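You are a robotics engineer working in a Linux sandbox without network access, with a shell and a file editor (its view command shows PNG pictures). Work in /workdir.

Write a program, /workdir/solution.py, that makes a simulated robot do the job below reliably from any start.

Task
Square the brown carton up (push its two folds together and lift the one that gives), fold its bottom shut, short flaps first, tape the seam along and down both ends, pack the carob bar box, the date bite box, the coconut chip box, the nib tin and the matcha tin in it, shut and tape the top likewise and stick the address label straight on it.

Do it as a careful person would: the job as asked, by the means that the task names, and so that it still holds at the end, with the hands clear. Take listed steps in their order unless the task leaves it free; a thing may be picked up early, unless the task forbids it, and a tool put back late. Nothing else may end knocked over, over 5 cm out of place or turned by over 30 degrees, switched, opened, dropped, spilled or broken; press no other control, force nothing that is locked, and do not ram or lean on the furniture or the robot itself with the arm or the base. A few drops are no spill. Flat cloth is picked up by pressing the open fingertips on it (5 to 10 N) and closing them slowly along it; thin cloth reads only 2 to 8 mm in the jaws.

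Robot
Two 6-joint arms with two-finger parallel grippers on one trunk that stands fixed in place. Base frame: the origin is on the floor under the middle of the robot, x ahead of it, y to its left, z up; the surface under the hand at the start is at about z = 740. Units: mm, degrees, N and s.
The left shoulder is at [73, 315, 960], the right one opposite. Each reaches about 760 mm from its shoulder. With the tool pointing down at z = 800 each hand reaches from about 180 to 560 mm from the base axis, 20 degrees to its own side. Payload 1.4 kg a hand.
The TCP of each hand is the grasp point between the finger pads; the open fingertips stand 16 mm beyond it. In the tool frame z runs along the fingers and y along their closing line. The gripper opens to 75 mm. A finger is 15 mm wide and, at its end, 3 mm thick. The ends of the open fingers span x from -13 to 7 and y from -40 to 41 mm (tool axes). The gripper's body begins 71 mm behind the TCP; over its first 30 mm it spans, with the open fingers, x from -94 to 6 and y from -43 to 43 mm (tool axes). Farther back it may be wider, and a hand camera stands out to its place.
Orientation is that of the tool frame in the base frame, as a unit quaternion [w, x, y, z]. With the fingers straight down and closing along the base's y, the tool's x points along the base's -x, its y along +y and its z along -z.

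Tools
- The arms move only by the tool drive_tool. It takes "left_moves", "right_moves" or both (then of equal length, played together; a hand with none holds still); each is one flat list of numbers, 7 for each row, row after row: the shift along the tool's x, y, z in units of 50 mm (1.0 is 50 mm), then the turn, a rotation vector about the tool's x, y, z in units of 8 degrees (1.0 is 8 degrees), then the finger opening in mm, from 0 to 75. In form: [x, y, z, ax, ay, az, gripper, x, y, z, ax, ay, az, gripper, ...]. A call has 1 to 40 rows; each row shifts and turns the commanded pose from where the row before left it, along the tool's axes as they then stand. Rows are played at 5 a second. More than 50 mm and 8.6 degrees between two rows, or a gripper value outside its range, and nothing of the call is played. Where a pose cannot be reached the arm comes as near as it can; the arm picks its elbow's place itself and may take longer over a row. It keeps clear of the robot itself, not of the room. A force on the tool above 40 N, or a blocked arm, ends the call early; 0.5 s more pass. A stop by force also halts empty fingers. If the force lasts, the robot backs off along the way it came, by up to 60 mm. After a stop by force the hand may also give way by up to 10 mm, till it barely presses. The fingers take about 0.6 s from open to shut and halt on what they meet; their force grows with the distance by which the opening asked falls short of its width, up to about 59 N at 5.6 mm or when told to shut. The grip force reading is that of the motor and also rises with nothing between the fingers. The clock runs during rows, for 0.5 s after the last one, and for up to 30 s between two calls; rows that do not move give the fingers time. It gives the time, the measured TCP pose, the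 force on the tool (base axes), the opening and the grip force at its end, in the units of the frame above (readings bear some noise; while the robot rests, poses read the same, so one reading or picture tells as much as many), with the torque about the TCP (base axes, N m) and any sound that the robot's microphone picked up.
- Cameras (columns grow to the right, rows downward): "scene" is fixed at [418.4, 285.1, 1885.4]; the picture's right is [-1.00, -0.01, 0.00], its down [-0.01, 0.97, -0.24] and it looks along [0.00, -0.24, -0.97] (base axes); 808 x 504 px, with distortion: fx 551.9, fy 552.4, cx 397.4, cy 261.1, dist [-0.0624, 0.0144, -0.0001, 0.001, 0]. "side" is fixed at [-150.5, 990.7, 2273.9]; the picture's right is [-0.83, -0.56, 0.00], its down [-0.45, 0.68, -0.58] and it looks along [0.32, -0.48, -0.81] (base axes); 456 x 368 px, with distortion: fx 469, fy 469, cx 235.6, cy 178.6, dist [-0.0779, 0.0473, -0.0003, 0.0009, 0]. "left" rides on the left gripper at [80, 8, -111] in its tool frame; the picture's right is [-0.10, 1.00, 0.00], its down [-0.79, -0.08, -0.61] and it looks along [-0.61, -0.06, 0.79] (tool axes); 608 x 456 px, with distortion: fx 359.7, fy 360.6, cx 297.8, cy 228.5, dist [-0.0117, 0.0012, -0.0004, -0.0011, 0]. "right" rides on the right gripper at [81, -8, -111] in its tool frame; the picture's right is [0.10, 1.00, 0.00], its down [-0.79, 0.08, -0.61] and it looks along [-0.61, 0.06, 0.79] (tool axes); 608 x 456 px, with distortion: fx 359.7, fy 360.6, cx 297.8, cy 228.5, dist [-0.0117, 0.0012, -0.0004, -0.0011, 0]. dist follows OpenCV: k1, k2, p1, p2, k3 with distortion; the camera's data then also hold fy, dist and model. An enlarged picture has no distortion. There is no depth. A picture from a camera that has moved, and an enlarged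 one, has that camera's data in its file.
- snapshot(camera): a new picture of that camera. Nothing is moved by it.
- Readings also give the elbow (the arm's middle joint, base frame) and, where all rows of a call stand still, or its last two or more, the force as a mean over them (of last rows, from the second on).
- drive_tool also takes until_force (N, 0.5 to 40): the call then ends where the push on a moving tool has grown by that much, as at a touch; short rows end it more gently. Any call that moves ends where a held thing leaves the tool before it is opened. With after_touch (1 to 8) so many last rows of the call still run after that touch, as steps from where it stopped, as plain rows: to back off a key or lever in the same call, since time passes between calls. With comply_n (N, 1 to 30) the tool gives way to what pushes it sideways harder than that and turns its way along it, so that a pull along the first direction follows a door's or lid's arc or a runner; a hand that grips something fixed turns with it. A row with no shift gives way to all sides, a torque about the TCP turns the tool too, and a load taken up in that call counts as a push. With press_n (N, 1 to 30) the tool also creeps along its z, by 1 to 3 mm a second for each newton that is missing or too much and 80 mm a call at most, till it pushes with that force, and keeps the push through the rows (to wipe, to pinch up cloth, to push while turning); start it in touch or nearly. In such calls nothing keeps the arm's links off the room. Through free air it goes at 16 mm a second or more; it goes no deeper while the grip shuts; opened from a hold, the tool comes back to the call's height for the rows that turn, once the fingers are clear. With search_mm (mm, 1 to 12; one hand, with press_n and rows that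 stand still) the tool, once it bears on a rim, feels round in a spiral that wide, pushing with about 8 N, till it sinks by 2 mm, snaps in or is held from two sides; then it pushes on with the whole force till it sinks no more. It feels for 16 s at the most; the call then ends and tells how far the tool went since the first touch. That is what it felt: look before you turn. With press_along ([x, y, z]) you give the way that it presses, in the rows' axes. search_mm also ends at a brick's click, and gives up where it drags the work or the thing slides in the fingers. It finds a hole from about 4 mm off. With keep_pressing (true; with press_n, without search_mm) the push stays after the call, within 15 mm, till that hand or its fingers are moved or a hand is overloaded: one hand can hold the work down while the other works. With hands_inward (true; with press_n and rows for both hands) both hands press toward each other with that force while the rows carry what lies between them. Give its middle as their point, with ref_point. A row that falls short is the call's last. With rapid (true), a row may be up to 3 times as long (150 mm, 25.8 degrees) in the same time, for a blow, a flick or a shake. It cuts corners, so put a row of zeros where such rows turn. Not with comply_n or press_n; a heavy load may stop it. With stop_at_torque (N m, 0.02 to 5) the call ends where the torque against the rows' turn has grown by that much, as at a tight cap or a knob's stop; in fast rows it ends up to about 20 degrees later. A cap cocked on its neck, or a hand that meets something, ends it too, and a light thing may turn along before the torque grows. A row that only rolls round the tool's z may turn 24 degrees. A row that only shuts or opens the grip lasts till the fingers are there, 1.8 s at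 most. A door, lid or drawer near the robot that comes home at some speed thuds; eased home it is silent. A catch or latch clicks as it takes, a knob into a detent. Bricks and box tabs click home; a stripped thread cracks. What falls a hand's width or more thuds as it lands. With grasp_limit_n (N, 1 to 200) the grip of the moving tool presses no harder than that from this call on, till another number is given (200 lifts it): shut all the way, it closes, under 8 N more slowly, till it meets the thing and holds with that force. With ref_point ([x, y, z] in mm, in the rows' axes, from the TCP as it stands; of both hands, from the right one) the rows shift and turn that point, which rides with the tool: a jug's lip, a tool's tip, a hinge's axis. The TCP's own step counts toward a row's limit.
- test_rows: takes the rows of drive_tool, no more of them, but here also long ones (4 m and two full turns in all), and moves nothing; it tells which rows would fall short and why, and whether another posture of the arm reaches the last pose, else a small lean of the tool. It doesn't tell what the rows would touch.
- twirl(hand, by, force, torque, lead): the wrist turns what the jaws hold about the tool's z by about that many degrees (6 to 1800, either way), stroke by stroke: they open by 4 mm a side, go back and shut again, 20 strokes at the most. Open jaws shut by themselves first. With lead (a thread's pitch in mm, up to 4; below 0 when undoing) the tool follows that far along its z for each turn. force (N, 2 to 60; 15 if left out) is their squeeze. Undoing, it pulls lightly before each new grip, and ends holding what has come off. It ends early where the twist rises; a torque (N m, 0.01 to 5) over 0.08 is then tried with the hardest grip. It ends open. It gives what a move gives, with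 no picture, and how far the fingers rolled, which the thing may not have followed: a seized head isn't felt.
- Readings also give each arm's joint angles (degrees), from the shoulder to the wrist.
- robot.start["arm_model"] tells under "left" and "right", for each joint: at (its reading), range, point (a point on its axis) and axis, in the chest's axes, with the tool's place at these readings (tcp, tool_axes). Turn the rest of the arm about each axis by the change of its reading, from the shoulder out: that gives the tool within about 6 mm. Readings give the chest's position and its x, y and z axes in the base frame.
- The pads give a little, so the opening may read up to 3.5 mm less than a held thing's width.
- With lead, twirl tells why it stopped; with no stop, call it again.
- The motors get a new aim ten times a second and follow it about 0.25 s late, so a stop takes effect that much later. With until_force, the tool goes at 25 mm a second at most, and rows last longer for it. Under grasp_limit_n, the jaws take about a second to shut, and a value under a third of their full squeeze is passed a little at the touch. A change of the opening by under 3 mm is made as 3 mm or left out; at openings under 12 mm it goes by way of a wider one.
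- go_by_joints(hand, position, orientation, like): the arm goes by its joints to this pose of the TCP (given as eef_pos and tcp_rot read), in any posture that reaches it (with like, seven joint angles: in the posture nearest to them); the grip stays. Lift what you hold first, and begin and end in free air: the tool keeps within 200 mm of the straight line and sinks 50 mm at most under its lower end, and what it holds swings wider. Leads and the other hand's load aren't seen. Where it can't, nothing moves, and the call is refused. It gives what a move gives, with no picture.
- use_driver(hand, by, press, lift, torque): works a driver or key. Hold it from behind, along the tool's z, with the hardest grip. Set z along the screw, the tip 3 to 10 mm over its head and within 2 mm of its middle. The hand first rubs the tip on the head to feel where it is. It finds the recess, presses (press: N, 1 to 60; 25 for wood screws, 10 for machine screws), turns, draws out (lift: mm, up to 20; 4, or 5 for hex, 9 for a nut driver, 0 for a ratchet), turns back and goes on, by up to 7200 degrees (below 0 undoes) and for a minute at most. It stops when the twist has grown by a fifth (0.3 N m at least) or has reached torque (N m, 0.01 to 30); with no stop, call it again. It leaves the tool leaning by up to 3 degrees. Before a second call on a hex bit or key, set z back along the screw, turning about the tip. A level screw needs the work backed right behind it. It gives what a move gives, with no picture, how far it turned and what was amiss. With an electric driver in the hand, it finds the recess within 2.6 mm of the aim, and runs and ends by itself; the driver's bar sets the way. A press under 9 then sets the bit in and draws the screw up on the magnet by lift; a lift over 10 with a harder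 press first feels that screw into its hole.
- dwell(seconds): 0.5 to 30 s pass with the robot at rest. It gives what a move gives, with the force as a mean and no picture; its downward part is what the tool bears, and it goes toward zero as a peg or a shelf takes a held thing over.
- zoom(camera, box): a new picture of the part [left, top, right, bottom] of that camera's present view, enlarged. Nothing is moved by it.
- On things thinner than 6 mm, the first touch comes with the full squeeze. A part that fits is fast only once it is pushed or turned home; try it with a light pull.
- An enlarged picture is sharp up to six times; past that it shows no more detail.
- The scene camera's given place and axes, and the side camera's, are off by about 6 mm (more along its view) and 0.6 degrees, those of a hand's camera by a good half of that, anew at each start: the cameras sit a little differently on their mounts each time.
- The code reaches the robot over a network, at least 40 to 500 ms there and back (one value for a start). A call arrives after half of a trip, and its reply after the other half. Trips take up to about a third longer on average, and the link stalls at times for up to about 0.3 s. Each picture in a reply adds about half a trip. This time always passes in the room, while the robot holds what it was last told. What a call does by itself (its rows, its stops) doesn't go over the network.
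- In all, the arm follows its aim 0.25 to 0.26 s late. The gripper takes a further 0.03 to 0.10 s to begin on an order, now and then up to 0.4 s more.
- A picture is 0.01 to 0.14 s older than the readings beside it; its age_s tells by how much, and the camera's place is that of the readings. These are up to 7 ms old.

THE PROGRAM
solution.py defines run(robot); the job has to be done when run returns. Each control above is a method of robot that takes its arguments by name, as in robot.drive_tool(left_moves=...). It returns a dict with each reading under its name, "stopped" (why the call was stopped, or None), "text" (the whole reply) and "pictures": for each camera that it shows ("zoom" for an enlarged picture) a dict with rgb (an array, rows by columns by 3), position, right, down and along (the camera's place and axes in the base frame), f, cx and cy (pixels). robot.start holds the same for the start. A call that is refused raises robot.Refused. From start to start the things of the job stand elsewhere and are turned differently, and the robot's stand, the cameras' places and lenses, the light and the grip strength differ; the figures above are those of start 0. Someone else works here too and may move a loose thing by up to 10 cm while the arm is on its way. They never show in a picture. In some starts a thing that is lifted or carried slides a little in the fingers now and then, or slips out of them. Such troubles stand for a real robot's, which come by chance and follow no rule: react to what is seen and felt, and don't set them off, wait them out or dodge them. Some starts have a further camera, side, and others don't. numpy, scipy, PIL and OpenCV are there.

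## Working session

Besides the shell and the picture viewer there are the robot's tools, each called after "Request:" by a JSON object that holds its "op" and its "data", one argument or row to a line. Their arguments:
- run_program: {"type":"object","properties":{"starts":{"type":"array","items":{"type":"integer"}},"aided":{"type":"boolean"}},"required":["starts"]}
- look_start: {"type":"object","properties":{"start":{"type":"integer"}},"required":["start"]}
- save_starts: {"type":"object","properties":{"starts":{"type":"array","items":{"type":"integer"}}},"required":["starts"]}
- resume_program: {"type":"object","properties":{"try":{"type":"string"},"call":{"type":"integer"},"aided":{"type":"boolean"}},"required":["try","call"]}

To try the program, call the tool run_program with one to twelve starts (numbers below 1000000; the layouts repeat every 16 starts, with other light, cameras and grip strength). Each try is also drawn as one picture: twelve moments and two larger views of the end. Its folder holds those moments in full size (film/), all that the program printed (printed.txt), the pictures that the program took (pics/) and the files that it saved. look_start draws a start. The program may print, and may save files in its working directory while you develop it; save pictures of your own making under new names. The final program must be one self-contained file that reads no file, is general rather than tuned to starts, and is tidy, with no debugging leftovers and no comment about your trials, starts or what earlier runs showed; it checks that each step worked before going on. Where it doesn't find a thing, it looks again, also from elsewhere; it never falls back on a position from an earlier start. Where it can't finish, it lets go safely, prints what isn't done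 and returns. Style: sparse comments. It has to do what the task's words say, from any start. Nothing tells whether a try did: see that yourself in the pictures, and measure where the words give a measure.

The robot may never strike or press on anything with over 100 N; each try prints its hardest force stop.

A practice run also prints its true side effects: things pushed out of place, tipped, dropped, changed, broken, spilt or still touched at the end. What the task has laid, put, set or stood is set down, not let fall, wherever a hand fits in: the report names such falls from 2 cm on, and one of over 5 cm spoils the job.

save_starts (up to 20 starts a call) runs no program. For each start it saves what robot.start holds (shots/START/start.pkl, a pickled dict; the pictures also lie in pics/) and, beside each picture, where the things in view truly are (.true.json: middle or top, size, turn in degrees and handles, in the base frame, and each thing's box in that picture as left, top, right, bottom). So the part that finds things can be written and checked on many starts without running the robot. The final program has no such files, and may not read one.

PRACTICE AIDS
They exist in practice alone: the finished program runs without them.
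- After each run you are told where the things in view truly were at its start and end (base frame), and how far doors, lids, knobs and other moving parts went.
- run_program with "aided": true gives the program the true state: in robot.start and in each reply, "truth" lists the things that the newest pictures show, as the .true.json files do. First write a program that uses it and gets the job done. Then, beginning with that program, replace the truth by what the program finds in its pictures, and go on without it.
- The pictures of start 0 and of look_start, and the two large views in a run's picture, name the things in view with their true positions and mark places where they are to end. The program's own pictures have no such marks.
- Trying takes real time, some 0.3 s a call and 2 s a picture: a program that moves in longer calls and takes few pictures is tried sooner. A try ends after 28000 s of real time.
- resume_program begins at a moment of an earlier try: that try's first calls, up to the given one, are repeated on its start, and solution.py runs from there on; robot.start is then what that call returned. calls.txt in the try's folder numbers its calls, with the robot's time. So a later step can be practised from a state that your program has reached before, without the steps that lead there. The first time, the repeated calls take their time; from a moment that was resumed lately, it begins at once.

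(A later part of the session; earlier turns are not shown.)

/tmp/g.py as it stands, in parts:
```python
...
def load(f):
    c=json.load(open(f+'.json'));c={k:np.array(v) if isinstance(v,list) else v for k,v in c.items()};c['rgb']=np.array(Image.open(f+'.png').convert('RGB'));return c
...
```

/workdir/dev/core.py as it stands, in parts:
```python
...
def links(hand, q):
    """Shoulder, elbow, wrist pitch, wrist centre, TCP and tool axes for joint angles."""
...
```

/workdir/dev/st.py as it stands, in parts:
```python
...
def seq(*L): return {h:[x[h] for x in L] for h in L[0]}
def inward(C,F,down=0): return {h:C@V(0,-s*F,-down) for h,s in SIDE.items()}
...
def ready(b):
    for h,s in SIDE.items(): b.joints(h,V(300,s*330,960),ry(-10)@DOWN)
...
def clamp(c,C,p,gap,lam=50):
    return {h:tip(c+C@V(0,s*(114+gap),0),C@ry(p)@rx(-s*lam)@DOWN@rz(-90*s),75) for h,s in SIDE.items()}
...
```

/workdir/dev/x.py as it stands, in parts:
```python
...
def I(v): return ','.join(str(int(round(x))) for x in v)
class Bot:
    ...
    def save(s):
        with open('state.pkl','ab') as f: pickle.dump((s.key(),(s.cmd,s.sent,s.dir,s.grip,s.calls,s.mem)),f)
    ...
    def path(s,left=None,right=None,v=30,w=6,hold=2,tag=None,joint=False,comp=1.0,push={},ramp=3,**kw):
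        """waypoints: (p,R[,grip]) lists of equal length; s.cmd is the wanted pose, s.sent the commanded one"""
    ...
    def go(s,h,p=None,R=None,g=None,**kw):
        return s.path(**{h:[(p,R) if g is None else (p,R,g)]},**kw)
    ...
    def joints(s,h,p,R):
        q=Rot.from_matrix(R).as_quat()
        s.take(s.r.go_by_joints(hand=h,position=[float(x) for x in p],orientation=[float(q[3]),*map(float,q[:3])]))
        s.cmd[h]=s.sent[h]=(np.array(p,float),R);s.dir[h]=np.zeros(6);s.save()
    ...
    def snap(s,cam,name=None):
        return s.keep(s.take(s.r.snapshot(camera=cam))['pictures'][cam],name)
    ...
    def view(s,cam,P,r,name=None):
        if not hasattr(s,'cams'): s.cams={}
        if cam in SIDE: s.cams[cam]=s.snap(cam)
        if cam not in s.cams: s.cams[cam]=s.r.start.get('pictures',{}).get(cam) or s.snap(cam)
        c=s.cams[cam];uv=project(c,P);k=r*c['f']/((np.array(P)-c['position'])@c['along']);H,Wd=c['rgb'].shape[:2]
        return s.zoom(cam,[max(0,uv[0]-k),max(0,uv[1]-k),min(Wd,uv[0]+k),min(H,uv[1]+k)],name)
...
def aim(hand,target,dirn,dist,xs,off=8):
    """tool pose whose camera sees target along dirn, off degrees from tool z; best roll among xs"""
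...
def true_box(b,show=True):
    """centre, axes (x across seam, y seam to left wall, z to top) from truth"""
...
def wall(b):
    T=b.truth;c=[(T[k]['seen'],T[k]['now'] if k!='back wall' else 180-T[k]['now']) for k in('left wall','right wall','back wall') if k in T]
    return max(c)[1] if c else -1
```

```bash
cd /workdir && ls runs | tail -5 && ls runs/029_start9 runs/029_start9/film && cat mont.py p.sh && cat runs/029_start9/calls.txt | cut -c1-150
```

```text
025_start9
026_start9
027_start9
028_start9
029_start9
runs/029_start9:
calls.txt
film
film.png
pics
printed.txt
s36.pkl
s36.png
s40.pkl
s40.png
solution.py
state.pkl

runs/029_start9/film:
00_0s.png
01_8s.png
02_14s.png
03_25s.png
04_39s.png
05_49s.png
06_56s.png
07_56s.png
08_65s.png
09_73s.png
10_76s.png
11_80s.png
import sys,glob,os
from PIL import Image,ImageDraw
# mont.py cols width names...   (names relative to the newest run unless they hold a slash)
run=os.environ.get('RUN') or sorted(glob.glob('/workdir/runs/*'))[-1]
cols,w=int(sys.argv[1]),int(sys.argv[2]);fs=[]
for n in sys.argv[3:]:
    fs+=sorted(glob.glob(n if '/' in n else f'{run}/{n}.png'))
ims=[Image.open(f).convert('RGB') for f in fs]
ims=[i.resize((w,round(i.height*w/i.width)),Image.LANCZOS) for i in ims]
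h=max(i.height for i in ims);rows=-(-len(ims)//cols)
W=Image.new('RGB',(cols*w,rows*h))
for k,(i,f) in enumerate(zip(ims,fs)):
    W.paste(i,((k%cols)*w,(k//cols)*h));ImageDraw.Draw(W).text(((k%cols)*w+3,(k//cols)*h+2),os.path.basename(f)[:-4],fill=(255,255,0),stroke_width=1,stroke_fill=(0,0,0))
W.save('/workdir/pics/m.png');print(run,W.size)
cat $(ls -d /workdir/runs/* | tail -1)/printed.txt | cut -c1-${1:-330}
1 1.2 s go_by_joints
2 2.6 s go_by_joints
3 2.6 s snapshot
4 5.0 s drive_tool
5 6.8 s drive_tool
6 8.4 s drive_tool
7 10.4 s drive_tool
8 11.3 s drive_tool
9 13.5 s drive_tool
10 15.3 s drive_tool
11 17.1 s drive_tool
12 18.7 s drive_tool
13 20.2 s drive_tool
14 22.0 s drive_tool
15 23.4 s drive_tool
16 25.4 s drive_tool
17 27.8 s drive_tool
18 30.6 s drive_tool
19 33.0 s drive_tool
20 35.4 s drive_tool
21 38.8 s drive_tool
22 41.5 s drive_tool
23 49.1 s dwell
24 49.2 s snapshot
25 53.6 s drive_tool
26 56.0 s drive_tool
27 56.0 s snapshot
28 56.1 s snapshot
29 61.0 s drive_tool
30 62.7 s drive_tool
31 65.3 s drive_tool
32 65.4 s snapshot
33 65.5 s snapshot
34 69.3 s drive_tool
35 69.6 s snapshot
36 69.7 s snapshot
37 69.8 s zoom
38 73.2 s drive_tool
39 73.3 s snapshot
40 73.4 s snapshot
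41 73.5 s zoom
42 75.7 s drive_tool
43 75.8 s snapshot
44 75.9 s snapshot
45 77.7 s drive_tool
46 79.5 s drive_tool
47 79.6 s snapshot
48 79.7 s snapshot
```

View /workdir/runs/029_start9/film.png

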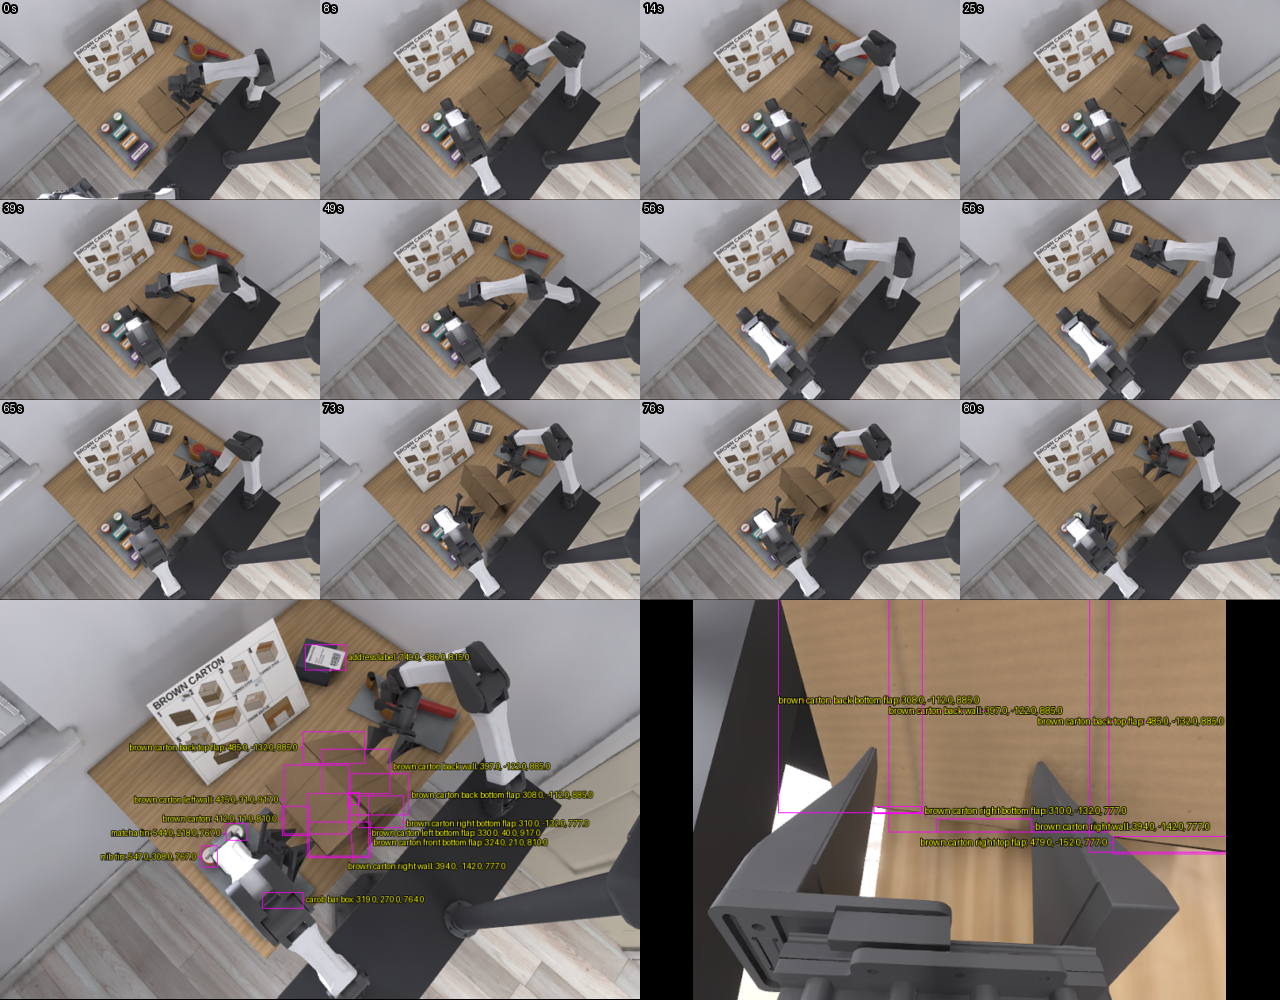

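View /workdir/pics/top.png

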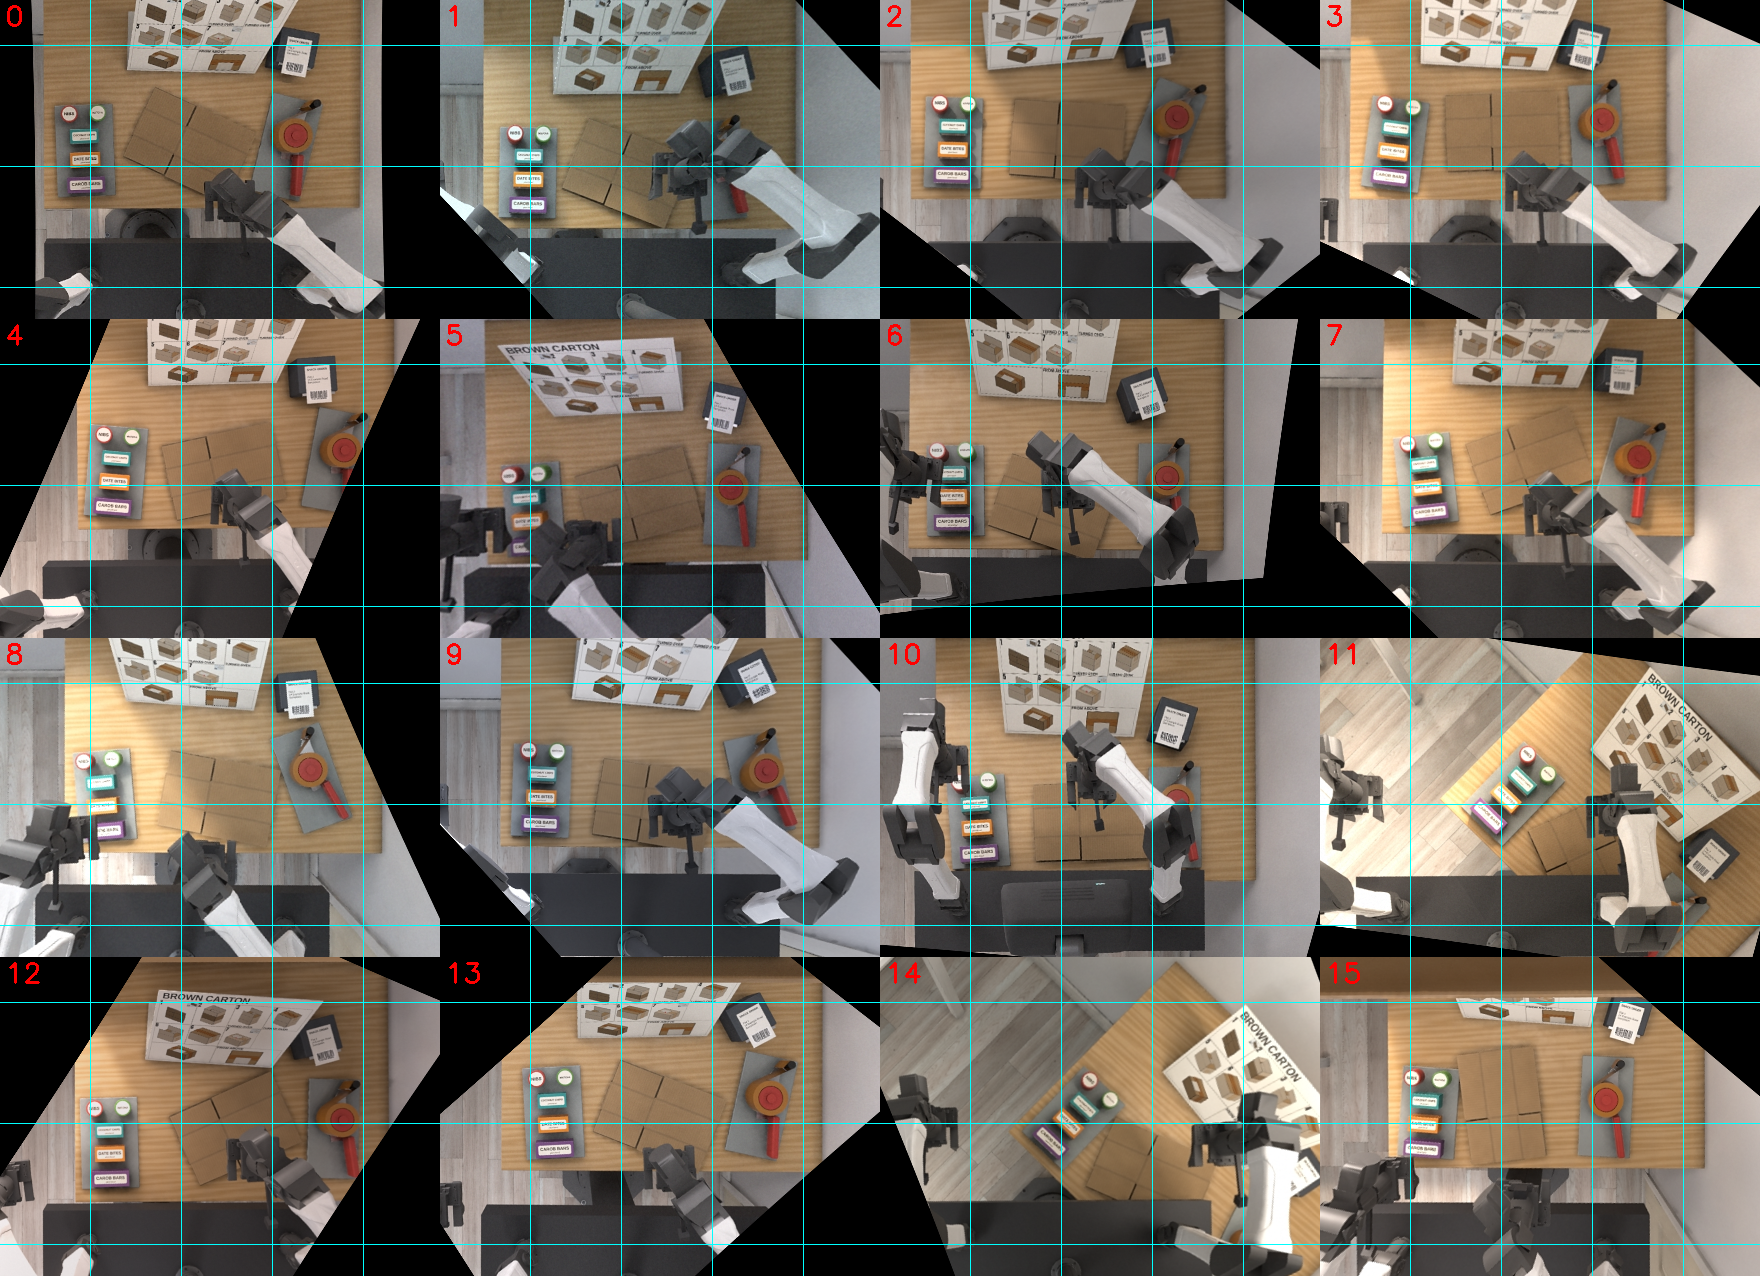

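```bash
cd /workdir && cat runs/029_start9/printed.txt | cut -c1-260; python mont.py 2 600 s36 s40
```

```text
[push] #16 | l 399,87,759 e-8,-8,2 r2 F-2,27,11 w0 | r 406,-275,767 e-1,17,-1 r3 F0,-29,-4 w0
try -12 5 366 lag 12
[over] #23 | l 400,102,756 e-8,3,1 r3 F-1,6,9 w0 | r 403,-59,874 e-9,-28,16 r8 F-5,-14,5 w0
     405,-55,753 y-90 t6 fb0.1 lb0 bb0 rb-0 ft0 lt1.5 bt-0 rt-0 lw135 bw45
    box 406,-51,819 seam 0 roll 0 top [100   0   0] n 9 lb0 rb-0 bt-0 lt1 rt-0 lw92 rw92
[pre] #30 | l 395,98,832 e-4,1,-3 r1 F1,1,2 w75 | r 394,-200,833 e-4,-1,-3 r1 F1,-2,2 w75
[pinch] #31 | l 394,62,836 e-4,-11,1 r2 F-2,3,2 w75 | r 385,-161,837 e-12,14,2 r3 F0,-2,4 w75
    box 422,-49,859 seam -11 roll 15 top [ 98 -19   0] n 10 bb0 fb0 lb0 rb-0 lt1 rt-0 lw123 rw123
[up] #34 | l 382,63,922 e-9,-16,7 r4 F-5,0,0 w75 | r 383,-153,924 e-8,16,9 r4 F-5,0,0 w75
    box 407,-55,903 seam -13 roll 29 top [ 98 -13 -15] n 9 bb0 fb0 lb0 rb-0 lt1 rt-0 lw123
[rot] #38 | l 382,68,899 e-4,-16,5 r3 F-7,-1,0 w75 | r 393,-146,922 e8,18,27 r7 F-5,-2,7 w75
    box 408,-41,901 seam -6 roll 37 top [100  -9  -1] n 9 bb0 fb-0 lb0 rb-0 bt-0 rt-1 lw126
[down] #42 | l 376,70,888 e-10,-14,18 r5 F-2,4,6 w75 | r 396,-142,920 e11,22,50 r11 F-2,-3,15 w74
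    box 407,-34,896 seam -4 roll 36 top [100  -6  -2] n 10 bb0 fb-0 lb0 rb-0 bt-0 rt-1 lw126 rw126
[off] #46 | l 382,121,872 e-3,-1,-3 r1 F6,0,-2 w75 | r 384,-201,876 e-1,0,1 r1 F4,0,-1 w75
    box 404,-57,845 seam -9 roll 47 top [ 99 -13  -3] n 9 bb0 fb-0 lb0 rb-0 bt-0 lw67 rw67
/workdir/runs/029_start9 (1200, 376)
```

View /workdir/pics/m.png

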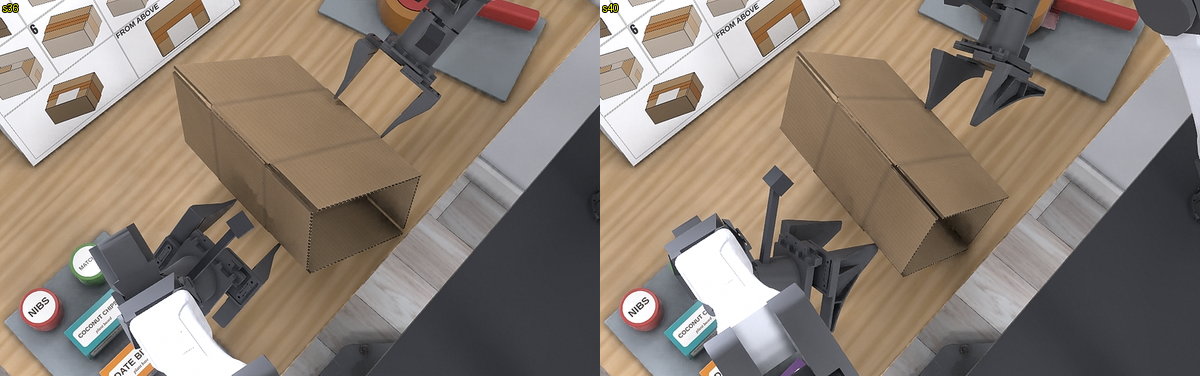

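```bash
cd /workdir && ls runs/029_start9/pics | head -40; python - <<'E'
from PIL import Image
import glob
fs=sorted(glob.glob('/workdir/runs/029_start9/pics/*scene.png'))
print(fs)
ims=[Image.open(f).crop((280,140,600,400)).resize((640,520),Image.LANCZOS) for f in fs[-6:-4]]
W=Image.new('RGB',(1280,520))
for i,m in enumerate(ims):W.paste(m,(640*i,0))
W.save('pics/m.png')
E
```

```text
000_left.json
000_left.png
000_right.json
000_right.png
000_scene.json
000_scene.png
000_side.json
000_side.png
003_scene.json
003_scene.png
031_scene.json
031_scene.png
035_scene.json
035_scene.png
036_side.json
036_side.png
041_scene.json
041_scene.png
042_side.json
042_side.png
044_scene.json
044_scene.png
045_side.json
045_side.png
046_zoom.json
046_zoom.png
048_scene.json
048_scene.png
049_side.json
049_side.png
050_zoom.json
050_zoom.png
052_scene.json
052_scene.png
053_side.json
053_side.png
056_scene.json
056_scene.png
057_side.json
057_side.png
['/workdir/runs/029_start9/pics/000_scene.png', '/workdir/runs/029_start9/pics/003_scene.png', '/workdir/runs/029_start9/pics/031_scene.png', '/workdir/runs/029_start9/pics/035_scene.png', '/workdir/runs/029_start9/pics/041_scene.png', '/workdir/runs/029_start9/pics/044_scene.png', '/workdir/runs/029_start9/pics/048_scene.png', '/workdir/runs/029_start9/pics/052_scene.png', '/workdir/runs/029_start9/pics/056_scene.png']
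```

View /workdir/pics/m.png

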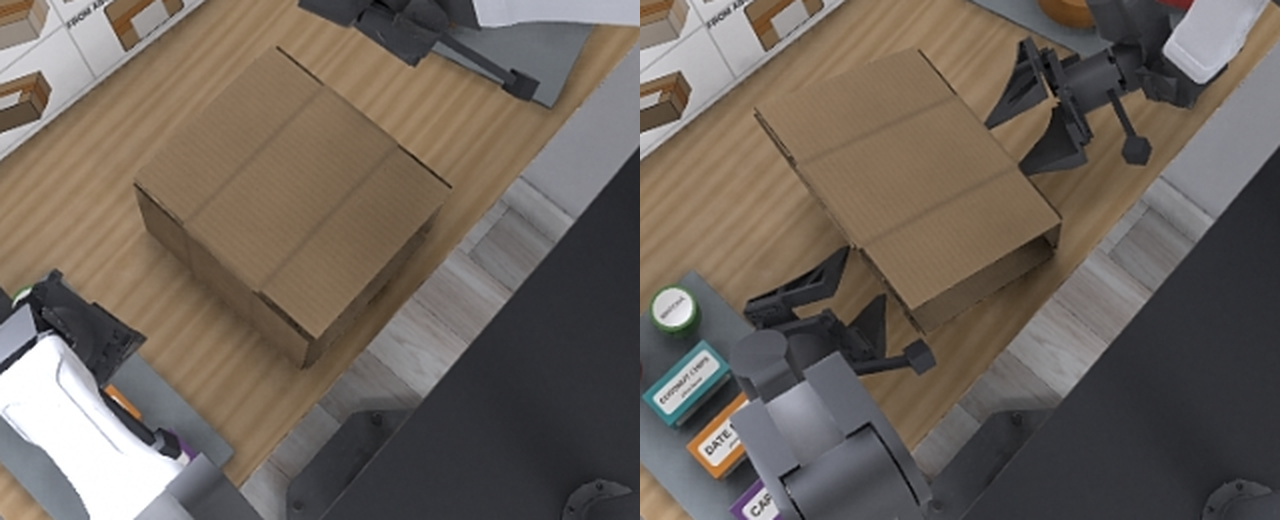

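```bash
cd /workdir && cat > solution.py <<'E'
import sys;sys.path.insert(0,'/workdir/dev')
from st import *
def run(robot):
    b=Bot(robot);c=V(406,-51,829);C=rz(0)
    for gap in(8,4,1,-2,-5,-8,-12):
        b.path(**seq(clamp(c,C,-50,gap)),v=2,hold=2,tag=str(gap));true_box(b)
        if gap in(1,-5,-12): b.view('side',c,200,f's{b.calls}');b.snap('right',f'sr{b.calls}')
E
```

```text
(no output)
```

Request:
{"op": "resume_program", "data": {
  "try": "029_start9",
  "call": 30,
  "aided": true
}}

```text
start 9: the program ran to its end; ended at 76 s after 28 calls; force stops 0; side effects: parcel right is still touched; parcel left is still touched; picture: runs/030_start9/film.png
truly, at the start (base frame, mm): brown carton middle [396.0, -24.0, 742.0], turned -99.0 degrees; carob bar box middle [319.0, 270.0, 764.0], turned -92.0 degrees; brown carton inside top [352.0, -18.0, 818.0], turned -99.0 degrees; date bite box middle [399.0, 267.0, 766.0], turned -92.0 degrees; coconut chip box middle [474.0, 265.0, 766.0], turned -92.0 degrees; nib tin middle [547.0, 308.0, 767.0], turned -92.0 degrees; matcha tin middle [544.0, 218.0, 767.0], turned -92.0 degrees; address label middle [749.0, -386.0, 815.0], turned -64.0 degrees; brown carton front bottom flap middle [308.0, -11.0, 742.0], turned to 0.0 degrees (shut 90.0, open 0.0); brown carton left bottom flap middle [317.0, 23.0, 748.0], turned to 0.0 degrees (shut 90.0, open 0.0); brown carton back bottom flap middle [285.0, -159.0, 751.0], turned to 0.0 degrees (shut 90.0, open 0.0); brown carton left wall middle [401.0, 10.0, 748.0], turned to 2.0 degrees (shut 90.0, open 0.0); brown carton back wall middle [373.0, -172.0, 751.0], turned to 178.0 degrees (shut 90.0, open 0.0); brown carton front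 top flap middle [484.0, -38.0, 742.0], turned to 0.0 degrees (shut 90.0, open 0.0); brown carton left top flap middle [485.0, -3.0, 748.0], turned to 0.0 degrees (shut 90.0, open 0.0); brown carton back top flap middle [461.0, -186.0, 751.0], turned to 0.0 degrees (shut 90.0, open 0.0)
truly, at the end (base frame, mm): brown carton middle [405.0, -52.0, 742.0], turned -91.0 degrees; carob bar box middle [319.0, 270.0, 764.0], turned -92.0 degrees; date bite box middle [399.0, 267.0, 766.0], turned -92.0 degrees; coconut chip box middle [474.0, 265.0, 766.0], turned -92.0 degrees; nib tin middle [547.0, 308.0, 767.0], turned -92.0 degrees; matcha tin middle [544.0, 218.0, 767.0], turned -92.0 degrees; address label middle [749.0, -386.0, 815.0], turned -64.0 degrees; brown carton left wall middle [407.0, 63.0, 819.0], turned to 92.2 degrees (shut 90.0, open 0.0); brown carton right wall middle [404.0, -161.0, 819.0], turned to 92.2 degrees (shut 90.0, open 0.0); brown carton left top flap middle [492.0, 61.0, 819.0], turned to 1.3 degrees (shut 90.0, open 0.0); brown carton right top flap middle [489.0, -162.0, 819.0], turned to -0.0 degrees (shut 90.0, open 0.0); brown carton right bottom flap middle [319.0, -160.0, 819.0], turned to -0.0 degrees (shut 90.0, open 0.0); brown carton left bottom flap middle [322.0, 64.0, 819.0], turned to 0.0 degrees (shut 90.0, open 0.0); brown carton back wall middle [405.0, -46.0, 895.0], turned to 87.8 degrees (shut 90.0, open 0.0); brown carton back top flap middle [494.0, -47.0, 895.0], turned to -0.0 degrees (shut 90.0, open 0.0); brown carton back bottom flap middle [316.0, -45.0, 895.0], turned to 0.0 degrees (shut 90.0, open 0.0)
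truly, parts that move: brown carton front bottom flap turns from 90 (shut) to 0 (open) degrees: 0 at the start, 0 to 0.1 on the way, 0.1 at the end; brown carton left bottom flap turns from 90 (shut) to 0 (open) degrees: 0 at the start, 0 to 0 on the way, 0 at the end; brown carton back bottom flap turns from 90 (shut) to 0 (open) degrees: 0 at the start, 0 to 0 on the way, 0 at the end; brown carton left wall turns from 90 (shut) to 0 (open) degrees: 2 at the start, 2 to 135 on the way, 92.2 at the end; brown carton back wall turns from 90 (shut) to 0 (open) degrees: 178 at the start, 45 to 178 on the way, 87.8 at the end; brown carton front top flap turns from 90 (shut) to 0 (open) degrees: 0 at the start, 0 to 0 on the way, 0 at the end; brown carton left top flap turns from 90 (shut) to 0 (open) degrees: 0 at the start, 0 to 1.7 on the way, 1.3 at the end; brown carton back top flap turns from 90 (shut) to 0 (open) degrees: 0 at the start, 0 to 0 on the way, -0 at the end
resumed at 30 err 1.3
[8] #31 | l 400,85,836 e2,1,1 r1 F-2,2,4 w75 | r 395,-185,835 e-3,0,-1 r0 F0,-2,3 w75
    box 406,-51,819 seam 0 roll 0 top [100   0   0] n 10 bb0 lb0 rb-0 bt-0 lt1 rt-0 lw92 rw92
[4] #34 | l 401,80,837 e2,1,1 r0 F-2,2,4 w75 | r 396,-182,835 e-3,-1,0 r0 F1,-2,4 w75
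    box 405,-51,819 seam 0 roll 0 top [100  -1   0] n 9 bb0 lb0 rb-0 lt1 rt-0 lw92 rw92
[1] #37 | l 401,78,836 e3,2,1 r0 F-2,2,4 w75 | r 396,-180,835 e-2,-2,-1 r0 F0,-3,3 w75
    box 405,-51,819 seam 0 roll 0 top [100   0   0] n 9 bb0 lb0 rb-0 lt1 rt-0 lw91 rw91
[-2] #43 | l 403,78,834 e4,5,-2 r1 F-3,4,4 w75 | r 398,-179,834 e-1,-4,-2 r1 F1,-3,3 w75
    box 406,-51,819 seam 0 roll 0 top [100   0   0] n 10 bb0 lb0 rb-0 bt-0 lt1 rt-0 lw91 rw91
[-5] #46 | l 404,78,832 e6,7,-3 r2 F-2,5,4 w75 | r 399,-178,833 e1,-6,-2 r1 F1,-5,3 w75
    box 406,-50,819 seam 0 roll 0 top [100  -1   0] n 10 bb0 lb0 rb-0 bt-0 lt1 rt-0 lw91 rw91
[-8] #51 | l 405,78,831 e7,10,-4 r2 F-2,6,4 w75 | r 401,-178,833 e3,-9,-3 r2 F0,-6,3 w75
    box 405,-50,819 seam 0 roll 0 top [100  -1   0] n 10 bb0 lb0 rb-0 bt-0 lt1 rt-0 lw91 rw91
[-12] #54 | l 408,78,829 e9,14,-6 r4 F-2,8,4 w75 | r 404,-176,832 e6,-11,-3 r3 F1,-7,4 w75
    box 405,-49,819 seam -1 roll 0 top [100  -1   0] n 10 bb0 lb0 rb-0 bt-0 lt1 rt-0 lw92 rw92
```

```bash
cd /workdir && cat > solution.py <<'E'
import sys;sys.path.insert(0,'/workdir/dev')
from st import *
def run(robot):
    b=Bot(robot);c=V(406,-51,829);C=rz(0)
    b.path(**seq(clamp(c,C,-50,0)),v=2,hold=2,push=inward(C,8),ramp=8,tag='ff');true_box(b)
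    for dz,p in((15,-50),(40,-35),(65,-15),(70,10),(60,34),(45,34),(32,34)):
        b.path(**seq(clamp(V(406-(p+50)*.3,-51,829+dz),C,p,0)),v=5,w=3,hold=2,tag=f'{dz} {p}');true_box(b)
        if wall(b)>105 or wall(b)<75: break
    b.view('scene',c,260,'s')
E
```

```text
(no output)
```

Request:
{"op": "resume_program", "data": {
  "try": "030_start9",
  "call": 46,
  "aided": true
}}

```text
start 9: the program ran to its end; ended at 81 s after 14 calls; force stops 0; side effects: parcel right is still touched; parcel left is still touched; parcel left bottom is still touched; picture: runs/031_start9/film.png
truly, at the start (base frame, mm): brown carton middle [396.0, -24.0, 742.0], turned -99.0 degrees; carob bar box middle [319.0, 270.0, 764.0], turned -92.0 degrees; brown carton inside top [352.0, -18.0, 818.0], turned -99.0 degrees; date bite box middle [399.0, 267.0, 766.0], turned -92.0 degrees; coconut chip box middle [474.0, 265.0, 766.0], turned -92.0 degrees; nib tin middle [547.0, 308.0, 767.0], turned -92.0 degrees; matcha tin middle [544.0, 218.0, 767.0], turned -92.0 degrees; address label middle [749.0, -386.0, 815.0], turned -64.0 degrees; brown carton front bottom flap middle [308.0, -11.0, 742.0], turned to 0.0 degrees (shut 90.0, open 0.0); brown carton left bottom flap middle [317.0, 23.0, 748.0], turned to 0.0 degrees (shut 90.0, open 0.0); brown carton back bottom flap middle [285.0, -159.0, 751.0], turned to 0.0 degrees (shut 90.0, open 0.0); brown carton left wall middle [401.0, 10.0, 748.0], turned to 2.0 degrees (shut 90.0, open 0.0); brown carton back wall middle [373.0, -172.0, 751.0], turned to 178.0 degrees (shut 90.0, open 0.0); brown carton front top flap middle [484.0, -38.0, 742.0], turned to 0.0 degrees (shut 90.0, open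 0.0); brown carton left top flap middle [485.0, -3.0, 748.0], turned to 0.0 degrees (shut 90.0, open 0.0); brown carton back top flap middle [461.0, -186.0, 751.0], turned to 0.0 degrees (shut 90.0, open 0.0)
truly, at the end (base frame, mm): brown carton middle [399.0, -79.0, 764.0], turned -93.0 degrees; carob bar box middle [319.0, 270.0, 764.0], turned -92.0 degrees; date bite box middle [399.0, 267.0, 766.0], turned -92.0 degrees; coconut chip box middle [474.0, 265.0, 766.0], turned -92.0 degrees; nib tin middle [547.0, 308.0, 767.0], turned -92.0 degrees; matcha tin middle [544.0, 218.0, 767.0], turned -92.0 degrees; address label middle [749.0, -386.0, 815.0], turned -64.0 degrees; brown carton left wall middle [405.0, 46.0, 861.0], turned to 113.6 degrees (shut 90.0, open 0.0); brown carton left bottom flap middle [320.0, 50.0, 861.0], turned to 0.0 degrees (shut 90.0, open 0.0); brown carton right wall middle [395.0, -173.0, 817.0], turned to 113.6 degrees (shut 90.0, open 0.0); brown carton left top flap middle [489.0, 41.0, 861.0], turned to 1.3 degrees (shut 90.0, open 0.0); brown carton back wall middle [400.0, -48.0, 914.0], turned to 66.4 degrees (shut 90.0, open 0.0); brown carton right bottom flap middle [310.0, -169.0, 817.0], turned to -0.0 degrees (shut 90.0, open 0.0); brown carton right top flap middle [479.0, -177.0, 817.0], turned to -0.0 degrees (shut 90.0, open 0.0); brown carton back bottom flap middle [312.0, -44.0, 914.0], turned to 0.0 degrees (shut 90.0, open 0.0); brown carton back top flap middle [489.0, -52.0, 914.0], turned to -0.0 degrees (shut 90.0, open 0.0)
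truly, parts that move: brown carton front bottom flap turns from 90 (shut) to 0 (open) degrees: 0 at the start, 0 to 0 on the way, 0 at the end; brown carton left bottom flap turns from 90 (shut) to 0 (open) degrees: 0 at the start, 0 to 0 on the way, 0 at the end; brown carton back bottom flap turns from 90 (shut) to 0 (open) degrees: 0 at the start, 0 to 0 on the way, 0 at the end; brown carton left wall turns from 90 (shut) to 0 (open) degrees: 2 at the start, 2 to 113.6 on the way, 113.6 at the end; brown carton back wall turns from 90 (shut) to 0 (open) degrees: 178 at the start, 66.4 to 178 on the way, 66.4 at the end; brown carton front top flap turns from 90 (shut) to 0 (open) degrees: 0 at the start, 0 to 0 on the way, 0 at the end; brown carton left top flap turns from 90 (shut) to 0 (open) degrees: 0 at the start, 0 to 1.3 on the way, 1.3 at the end; brown carton back top flap turns from 90 (shut) to 0 (open) degrees: 0 at the start, 0 to 0 on the way, -0 at the end
resumed at 46 err 0.6
[ff] #47 | l 397,77,831 e-1,2,-5 r1 F2,5,-2 w75 | r 401,-177,838 e3,0,2 r1 F-2,-5,0 w75
    box 405,-50,819 seam -1 roll 0 top [100  -1   0] n 10 bb0 lb0 rb-0 bt-0 lt1 rt-0 lw92 rw92
[15 -50] #50 | l 396,78,843 e-2,2,-8 r1 F2,5,-6 w75 | r 396,-176,849 e-2,1,-1 r0 F3,-6,-4 w75
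    box 406,-49,819 seam -2 roll 0 top [100  -4   0] n 10 bb0 lb0 rb-0 bt-0 lt1 rt-0 lw93 rw93
[40 -35] #53 | l 395,77,869 e-1,2,-8 r2 F-1,5,-5 w75 | r 394,-175,880 e-1,2,2 r2 F0,-7,-3 w75
    box 407,-52,818 seam -3 roll -1 top [100  -5   0] n 10 bb0 lb0 rb-0 bt-0 lt1 rt-0 lw95 rw95
[65 -15] #56 | l 388,69,906 e-5,-6,2 r2 F-1,2,-4 w75 | r 387,-165,912 e-6,12,8 r4 F-6,-1,1 w75
    box 400,-59,839 seam -3 roll 6 top [100  -5   0] n 10 bb0 lb0 rb-0 bt-0 lt1 rt-0 lw114 rw114
```

```bash
cd /workdir && python - <<'E'
import json,glob
for f in glob.glob('shots/9/**/*scene*.true.json',recursive=True):
    for t in json.load(open(f))['things']:
        if 'gun' in t['name'] or 'label' in t['name'] or t['name']=='brown carton' or 'inside' in t['name']: print(t)
E
ls runs/007_start9/ runs/00[2-6]*/*.png | head -60
```

```text
{'name': 'brown carton', 'centre': [396.0, -24.0, 742.0], 'size': [220.0, 101.0, 4.0], 'yaw': -99.0, 'tilt': 0, 'foot_top_z': [740.0, 743.0]}
{'name': 'brown carton inside', 'top': [352.0, -18.0, 818.0], 'size': [208.0, 138.0], 'yaw': -99.0}
{'name': 'address label', 'centre': [749.0, -386.0, 815.0], 'size': [76.0, 114.0, 0.0], 'yaw': -64.0, 'tilt': 0, 'foot_top_z': [814.0, 816.0], 'box': [385, 56, 436, 88]}
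runs/002_start3/a.png
runs/002_start3/b.png
runs/002_start3/c.png
runs/002_start3/cart.png
runs/002_start3/d.png
runs/002_start3/e.png
runs/002_start3/film.png
runs/002_start3/gun.png
runs/002_start3/lab.png
runs/003_start3/film.png
runs/004_start3/film.png
runs/004_start3/g0.png
runs/004_start3/g1.png
runs/004_start3/g2.png
runs/004_start3/v0.png
runs/004_start3/v1.png
runs/004_start3/v2.png
runs/004_start3/v3.png
runs/004_start3/v4.png
runs/004_start3/z1.png
runs/004_start3/z2.png
runs/004_start3/z3.png
runs/005_start3/film.png
runs/005_start3/v0.png
runs/005_start3/v1.png
runs/005_start3/z0.png
runs/005_start3/z1.png
runs/006_start3/film.png
runs/006_start3/g0.png
runs/006_start3/g1.png
runs/006_start3/g2.png
runs/006_start3/s0.png
runs/006_start3/s1.png
runs/006_start3/s2.png
runs/006_start3/s3.png
runs/006_start3/s4.png
runs/006_start3/s5.png
runs/006_start3/s6.png
runs/006_start3/s7.png
runs/006_start3/s8.png
runs/006_start3/s9.png

runs/007_start9/:
c0left.pkl
c0left.png
c0right.pkl
c0right.png
c10left.pkl
c10left.png
c10right.pkl
c10right.png
c11left.pkl
c11left.png
c11right.pkl
c11right.png
c12left.pkl
c12left.png
c12right.pkl
c12right.png
c13left.pkl
```

```bash
cd /workdir && python mont.py 3 500 runs/006_start3/g0.png runs/006_start3/g1.png runs/006_start3/g2.png runs/004_start3/g0.png runs/004_start3/g1.png runs/004_start3/g2.png; python - <<'E'
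import pickle,glob
for f in sorted(glob.glob('runs/007_start9/c*right.pkl'))[:40]:
    p,t,l=pickle.load(open(f,'rb'))
    k=[k for k in t if 'gun' in k or 'tape' in k]
    if k: print(f,[t[x] for x in k]);break
E
```

```text
/workdir/runs/031_start9 (1500, 750)
runs/007_start9/c0right.pkl [{'name': 'red tape gun', 'centre': [451.0, -451.0, 777.0], 'size': [307.0, 125.0, 58.0], 'yaw': 23.0, 'tilt': 0, 'foot_top_z': [748.0, 806.0], 'handles': [[372.0, -503.0, 777.0]]}, {'name': 'tape gun board', 'centre': [451.0, -444.0, 744.0], 'size': [170.0, 330.0, 8.0], 'yaw': -77.0, 'tilt': 0, 'foot_top_z': [740.0, 748.0]}]
```

View /workdir/pics/m.png

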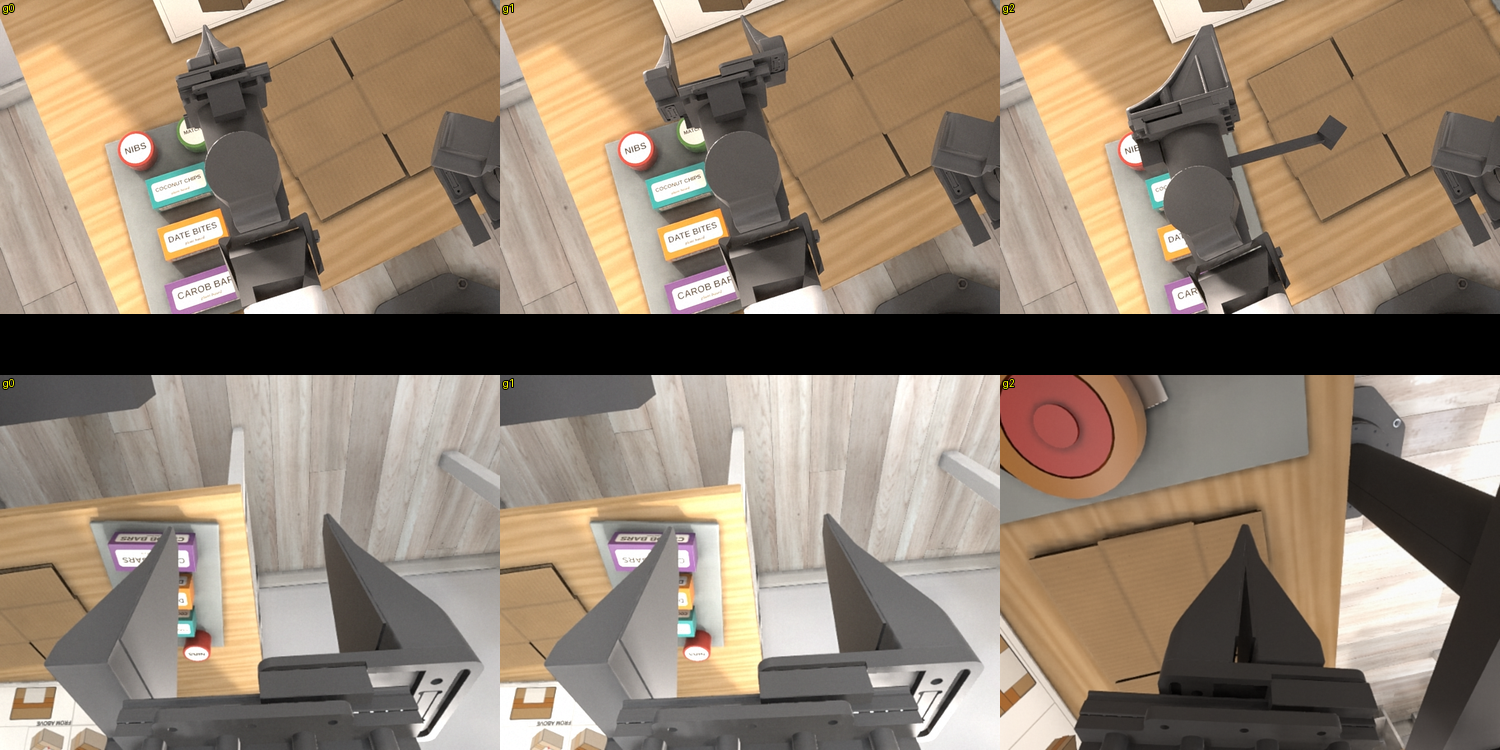

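```bash
cd /workdir && cat >> dev/st.py <<'E'
ROLLER=V(141.5,-50.5,0)
def gun_axes(psi,g):
    t=rz(psi)@V(1,0,0);return np.column_stack([-UP,-t,np.cross(UP,t)])@rz(-g)
def gun_pose(P,psi,g,grasp):
    A=gun_axes(psi,g);return (np.array(P,float)+A@(grasp[0]-ROLLER),A@grasp[1])
def gun_grasp(d,x=-55): return V(x,-17.5,0),ry(d-90)@DOWN
E
python - <<'E'
import sys;sys.path.insert(0,'dev')
from st import *
for c in (V(430,-50,0),):
 for d in(90,60):
  for psi in(90,120,150,180,210):
    t=rz(psi)@V(1,0,0);o=f'd{d} psi{psi}: '
    for top in(923,852):
      for s,dz in((-126,-50),(0,12),(126,-50),(160,12)):
        P=c+t*s+V(0,0,top+dz);ok=[]
        for g in range(-100,101,5):
            p,R=gun_pose(P,psi,g,gun_grasp(d));q,m=ik('right',p,R)
            if m>5: ok.append(g)
        runs=np.split(ok,np.where(np.diff(ok)>5)[0]+1) if ok else []
        o+=' '+'|'.join(f'{r[0]}..{r[-1]}' for r in runs).ljust(12)
      o+=' //'
    print(o)
E
```

```text
d90 psi90:  -75..-70     -100..-70    -100..-70    -90..-70|70..70 //              -100..-70    -100..-70    -85..-70     //
d90 psi120:               -100..-70    -100..-70    -100..-70    //                           -80..-70     -100..-70    //
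d90 psi150:  70..100      -80..-70|70..100              -85..-70     // 70..100      70..85                                 //
d90 psi180:  -80..-70     -80..-70|70..100 70..80       70..85       //              70..100                                //
d90 psi210:                                                      //                           -100..-95                 //
d60 psi90:               70..75       65..65       60..75       //                                        60..65       //
d60 psi120:  -80..-80|85..90 -90..-85|80..85              75..80       // 85..85       -90..-85|80..80                           //
d60 psi150:  -75..-65     -85..-75     -80..-80     -90..-80|85..85 // -65..-65     -75..-75                  -85..-80|85..85 //
d60 psi180:  -80..-10     -75..-25|-5..5 35..35                    // -70..-5      -65..-25|-5..15 35..40                    //
d60 psi210:  -85..-35     -75..-45     -100..-95                 // -85..-30     -75..-30     -100..-15    -100..-85    //
```

```bash
cd /workdir && sed -i 's/^def gun_grasp.*/def gun_grasp(d,x=-38,flip=180): return V(x,-17.5,0),ry(d-90)@DOWN@rz(flip)/' dev/st.py && python - <<'E'
import sys;sys.path.insert(0,'dev')
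from st import *
for c in (V(430,-50,0),):
 for d in(90,70):
  for psi in(60,90,120,150,180):
    t=rz(psi)@V(1,0,0);o=f'd{d} psi{psi}: '
    for top in(923,852):
      for s,dz in((-126,-50),(0,12),(126,-50),(160,12)):
        P=c+t*s+V(0,0,top+dz);ok=[]
        for g in range(-100,101,5):
            p,R=gun_pose(P,psi,g,gun_grasp(d));q,m=ik('right',p,R)
            if m>5: ok.append(g)
        runs=np.split(ok,np.where(np.diff(ok)>5)[0]+1) if ok else []
        o+=' '+'|'.join(f'{r[0]}..{r[-1]}' for r in runs).ljust(10)
      o+=' //'
    print(o)
for psi,g,s in((90,20,-126),(90,20,0),(90,55,160),(90,-60,126),(120,20,-126),(120,20,0),(120,55,160),(120,-60,126)):
    p,R=gun_pose(V(430,-50,880)+rz(psi)@V(s,0,0),psi,g,gun_grasp(80));q,m=ik('right',p,R);print(psi,g,s,p,q,links('right',q)[3])
E
```

```text
d90 psi60:  5..25      40..60                           // 5..10      40..45                           //
d90 psi90:  -95..50    -100..65   -60..50    -40..70    // -75..25    -100..45   -60..35    -45..55    //
d90 psi120:  -75..90    -100..80   -100..55   -100..70   // -50..70    -85..60    -100..30   -100..50   //
d90 psi150:  -70..75    -85..100   -70..70    -90..80    // -50..65    -65..100   -45..45    -70..60    //
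d90 psi180:  -75..10    -75..70    -40..100   -60..100   // -55..15    -65..65    -25..100   -35..95    //
d70 psi60:  -25..45    -5..60     5..70      15..80     // -35..25    -10..50    0..60      10..70     //
d70 psi90:  -95..70    -60..75    -25..65    -5..75     // -90..60    -70..60    -30..55    -15..65    //
d70 psi120:  -85..95    -100..90   -100..75   -95..80    // -75..95    -95..80    -100..65   -95..70    //
d70 psi150:  -75..25    -85..95    -85..90    -90..90    // -65..30    -75..95    -75..85    -85..85    //
d70 psi180:  -75..-10   -70..5     -55..45    -70..45    // -65..-5    -60..15    -40..50    -50..55    //
90 20 -126 [ 430.  -268.4 1037.4] [  1.8 -26.7 148.6 -22.5  88.4  20. ] [ 273.9 -293.1 1105.2]
90 20 0 [ 430.  -142.4 1037.4] [ 31.9 -16.5 142.2 -25.  118.   25.3] [ 273.9 -167.1 1105.2]
90 55 160 [430.  -56.  955.9] [ 40.8  11.6 149.5 -64.4 122.4  59.1] [ 273.9 -115.1  997.3]
90 -60 126 [430.  215.  998.3] [ 69.7  78.2  15.2  20.  167.4 -37.5] [ 266.4  257.4 1030.2]
120 20 -126 [ 539.2 -239.1 1037.4] [ -6.2   7.6 119.7 -25.2  51.   12.6] [ 416.3 -338.6 1105.2]
120 20 0 [ 476.2 -130.  1037.4] [ 13.5  -4.4 132.8 -28.4  70.3  16.9] [ 353.3 -229.5 1105.2]
120 55 160 [433.  -55.2 955.9] [ 23.4  13.3 147.6 -65.   75.2  53.9] [ 327.3 -184.5  997.3]
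120 -60 126 [297.5 179.5 998.3] [ 81.1  35.   99.5 -34.7 149.4 -51.9] [ 131.   155.5 1034.4]
```

```bash
cd /workdir && cat >> dev/st.py <<'E'
def gun_true(b,cam='right'):
    b.snap(cam);t=b.truth['red tape gun'];print('    gun',I(t['centre']),t['yaw'],t['tilt'],t['handles'],'old'*(t['seen']<b.calls));return V(*t['centre']),t['yaw']
def at(o,yaw,grasp,dz=0,g=None):
    return (o+rz(yaw)@grasp[0]+UP*dz,rz(yaw)@grasp[1])+(() if g is None else (g,))
def turn_gun(b,o,y0,y1):
    G=gun_grasp(72,-52,0);hub=V(37,8.5,0);o1=o+(rz(y0)-rz(y1))@hub
    b.path(right=[at(o,y0,G,110,60)],joint=True,hold=0)
    b.path(right=[at(o,y0,G,30)],hold=0);b.path(right=[at(o,y0,G,0)],v=10)
    b.go('right',g=0,hold=4,tag='grip')
    b.path(right=[at(o,y0,G,22)],v=6,push={'right':V(0,0,3)},tag='lift');gun_true(b)
    b.path(right=[at(o1,y1,G,22),at(o1,y1,G,0)],v=10,w=5,push={'right':V(0,0,0)},ramp=99,tag='set')
    b.go('right',g=60,hold=3);b.path(right=[at(o1,y1,G,110)],hold=0)
    return o1
def take_gun(b,o,y,G):
    b.path(right=[at(o,y,G,120,60)],joint=True,w=8,hold=0)
    b.path(right=[at(o,y,G,30)],hold=0);b.path(right=[at(o,y,G,0)],v=10)
    b.go('right',g=0,hold=4,tag='grip')
    b.path(right=[at(o,y,G,30)],v=6,push={'right':V(0,0,4)},tag='lift');gun_true(b)
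    b.path(right=[at(o,y,G,150)],hold=0)
E
cat > solution.py <<'E'
import sys;sys.path.insert(0,'/workdir/dev')
from st import *
def run(robot):
    b=Bot(robot);ready(b);o,y=V(451,-451,777),23
    turn_gun(b,o,y,62);o,y=gun_true(b);G=gun_grasp(80,-38)
    take_gun(b,o,y,G)
    P=V(420,-130,880)
    b.path(right=[gun_pose(P,90,20,G)],joint=True,tag='up');gun_true(b)
    m,p,R=aim('left',P+V(0,0,30),V(0.3,-1,-.2),300,[(0,0,-1),(-1,0,0),(1,0,0),(0,0,1)]);b.joints('left',p,R)
    b.view('left',P+V(0,0,30),110,'a');b.view('right',P,60,'b');b.snap('right','c');b.view('scene',P+V(0,0,80),200,'d')
E
```

```text
(no output)
```

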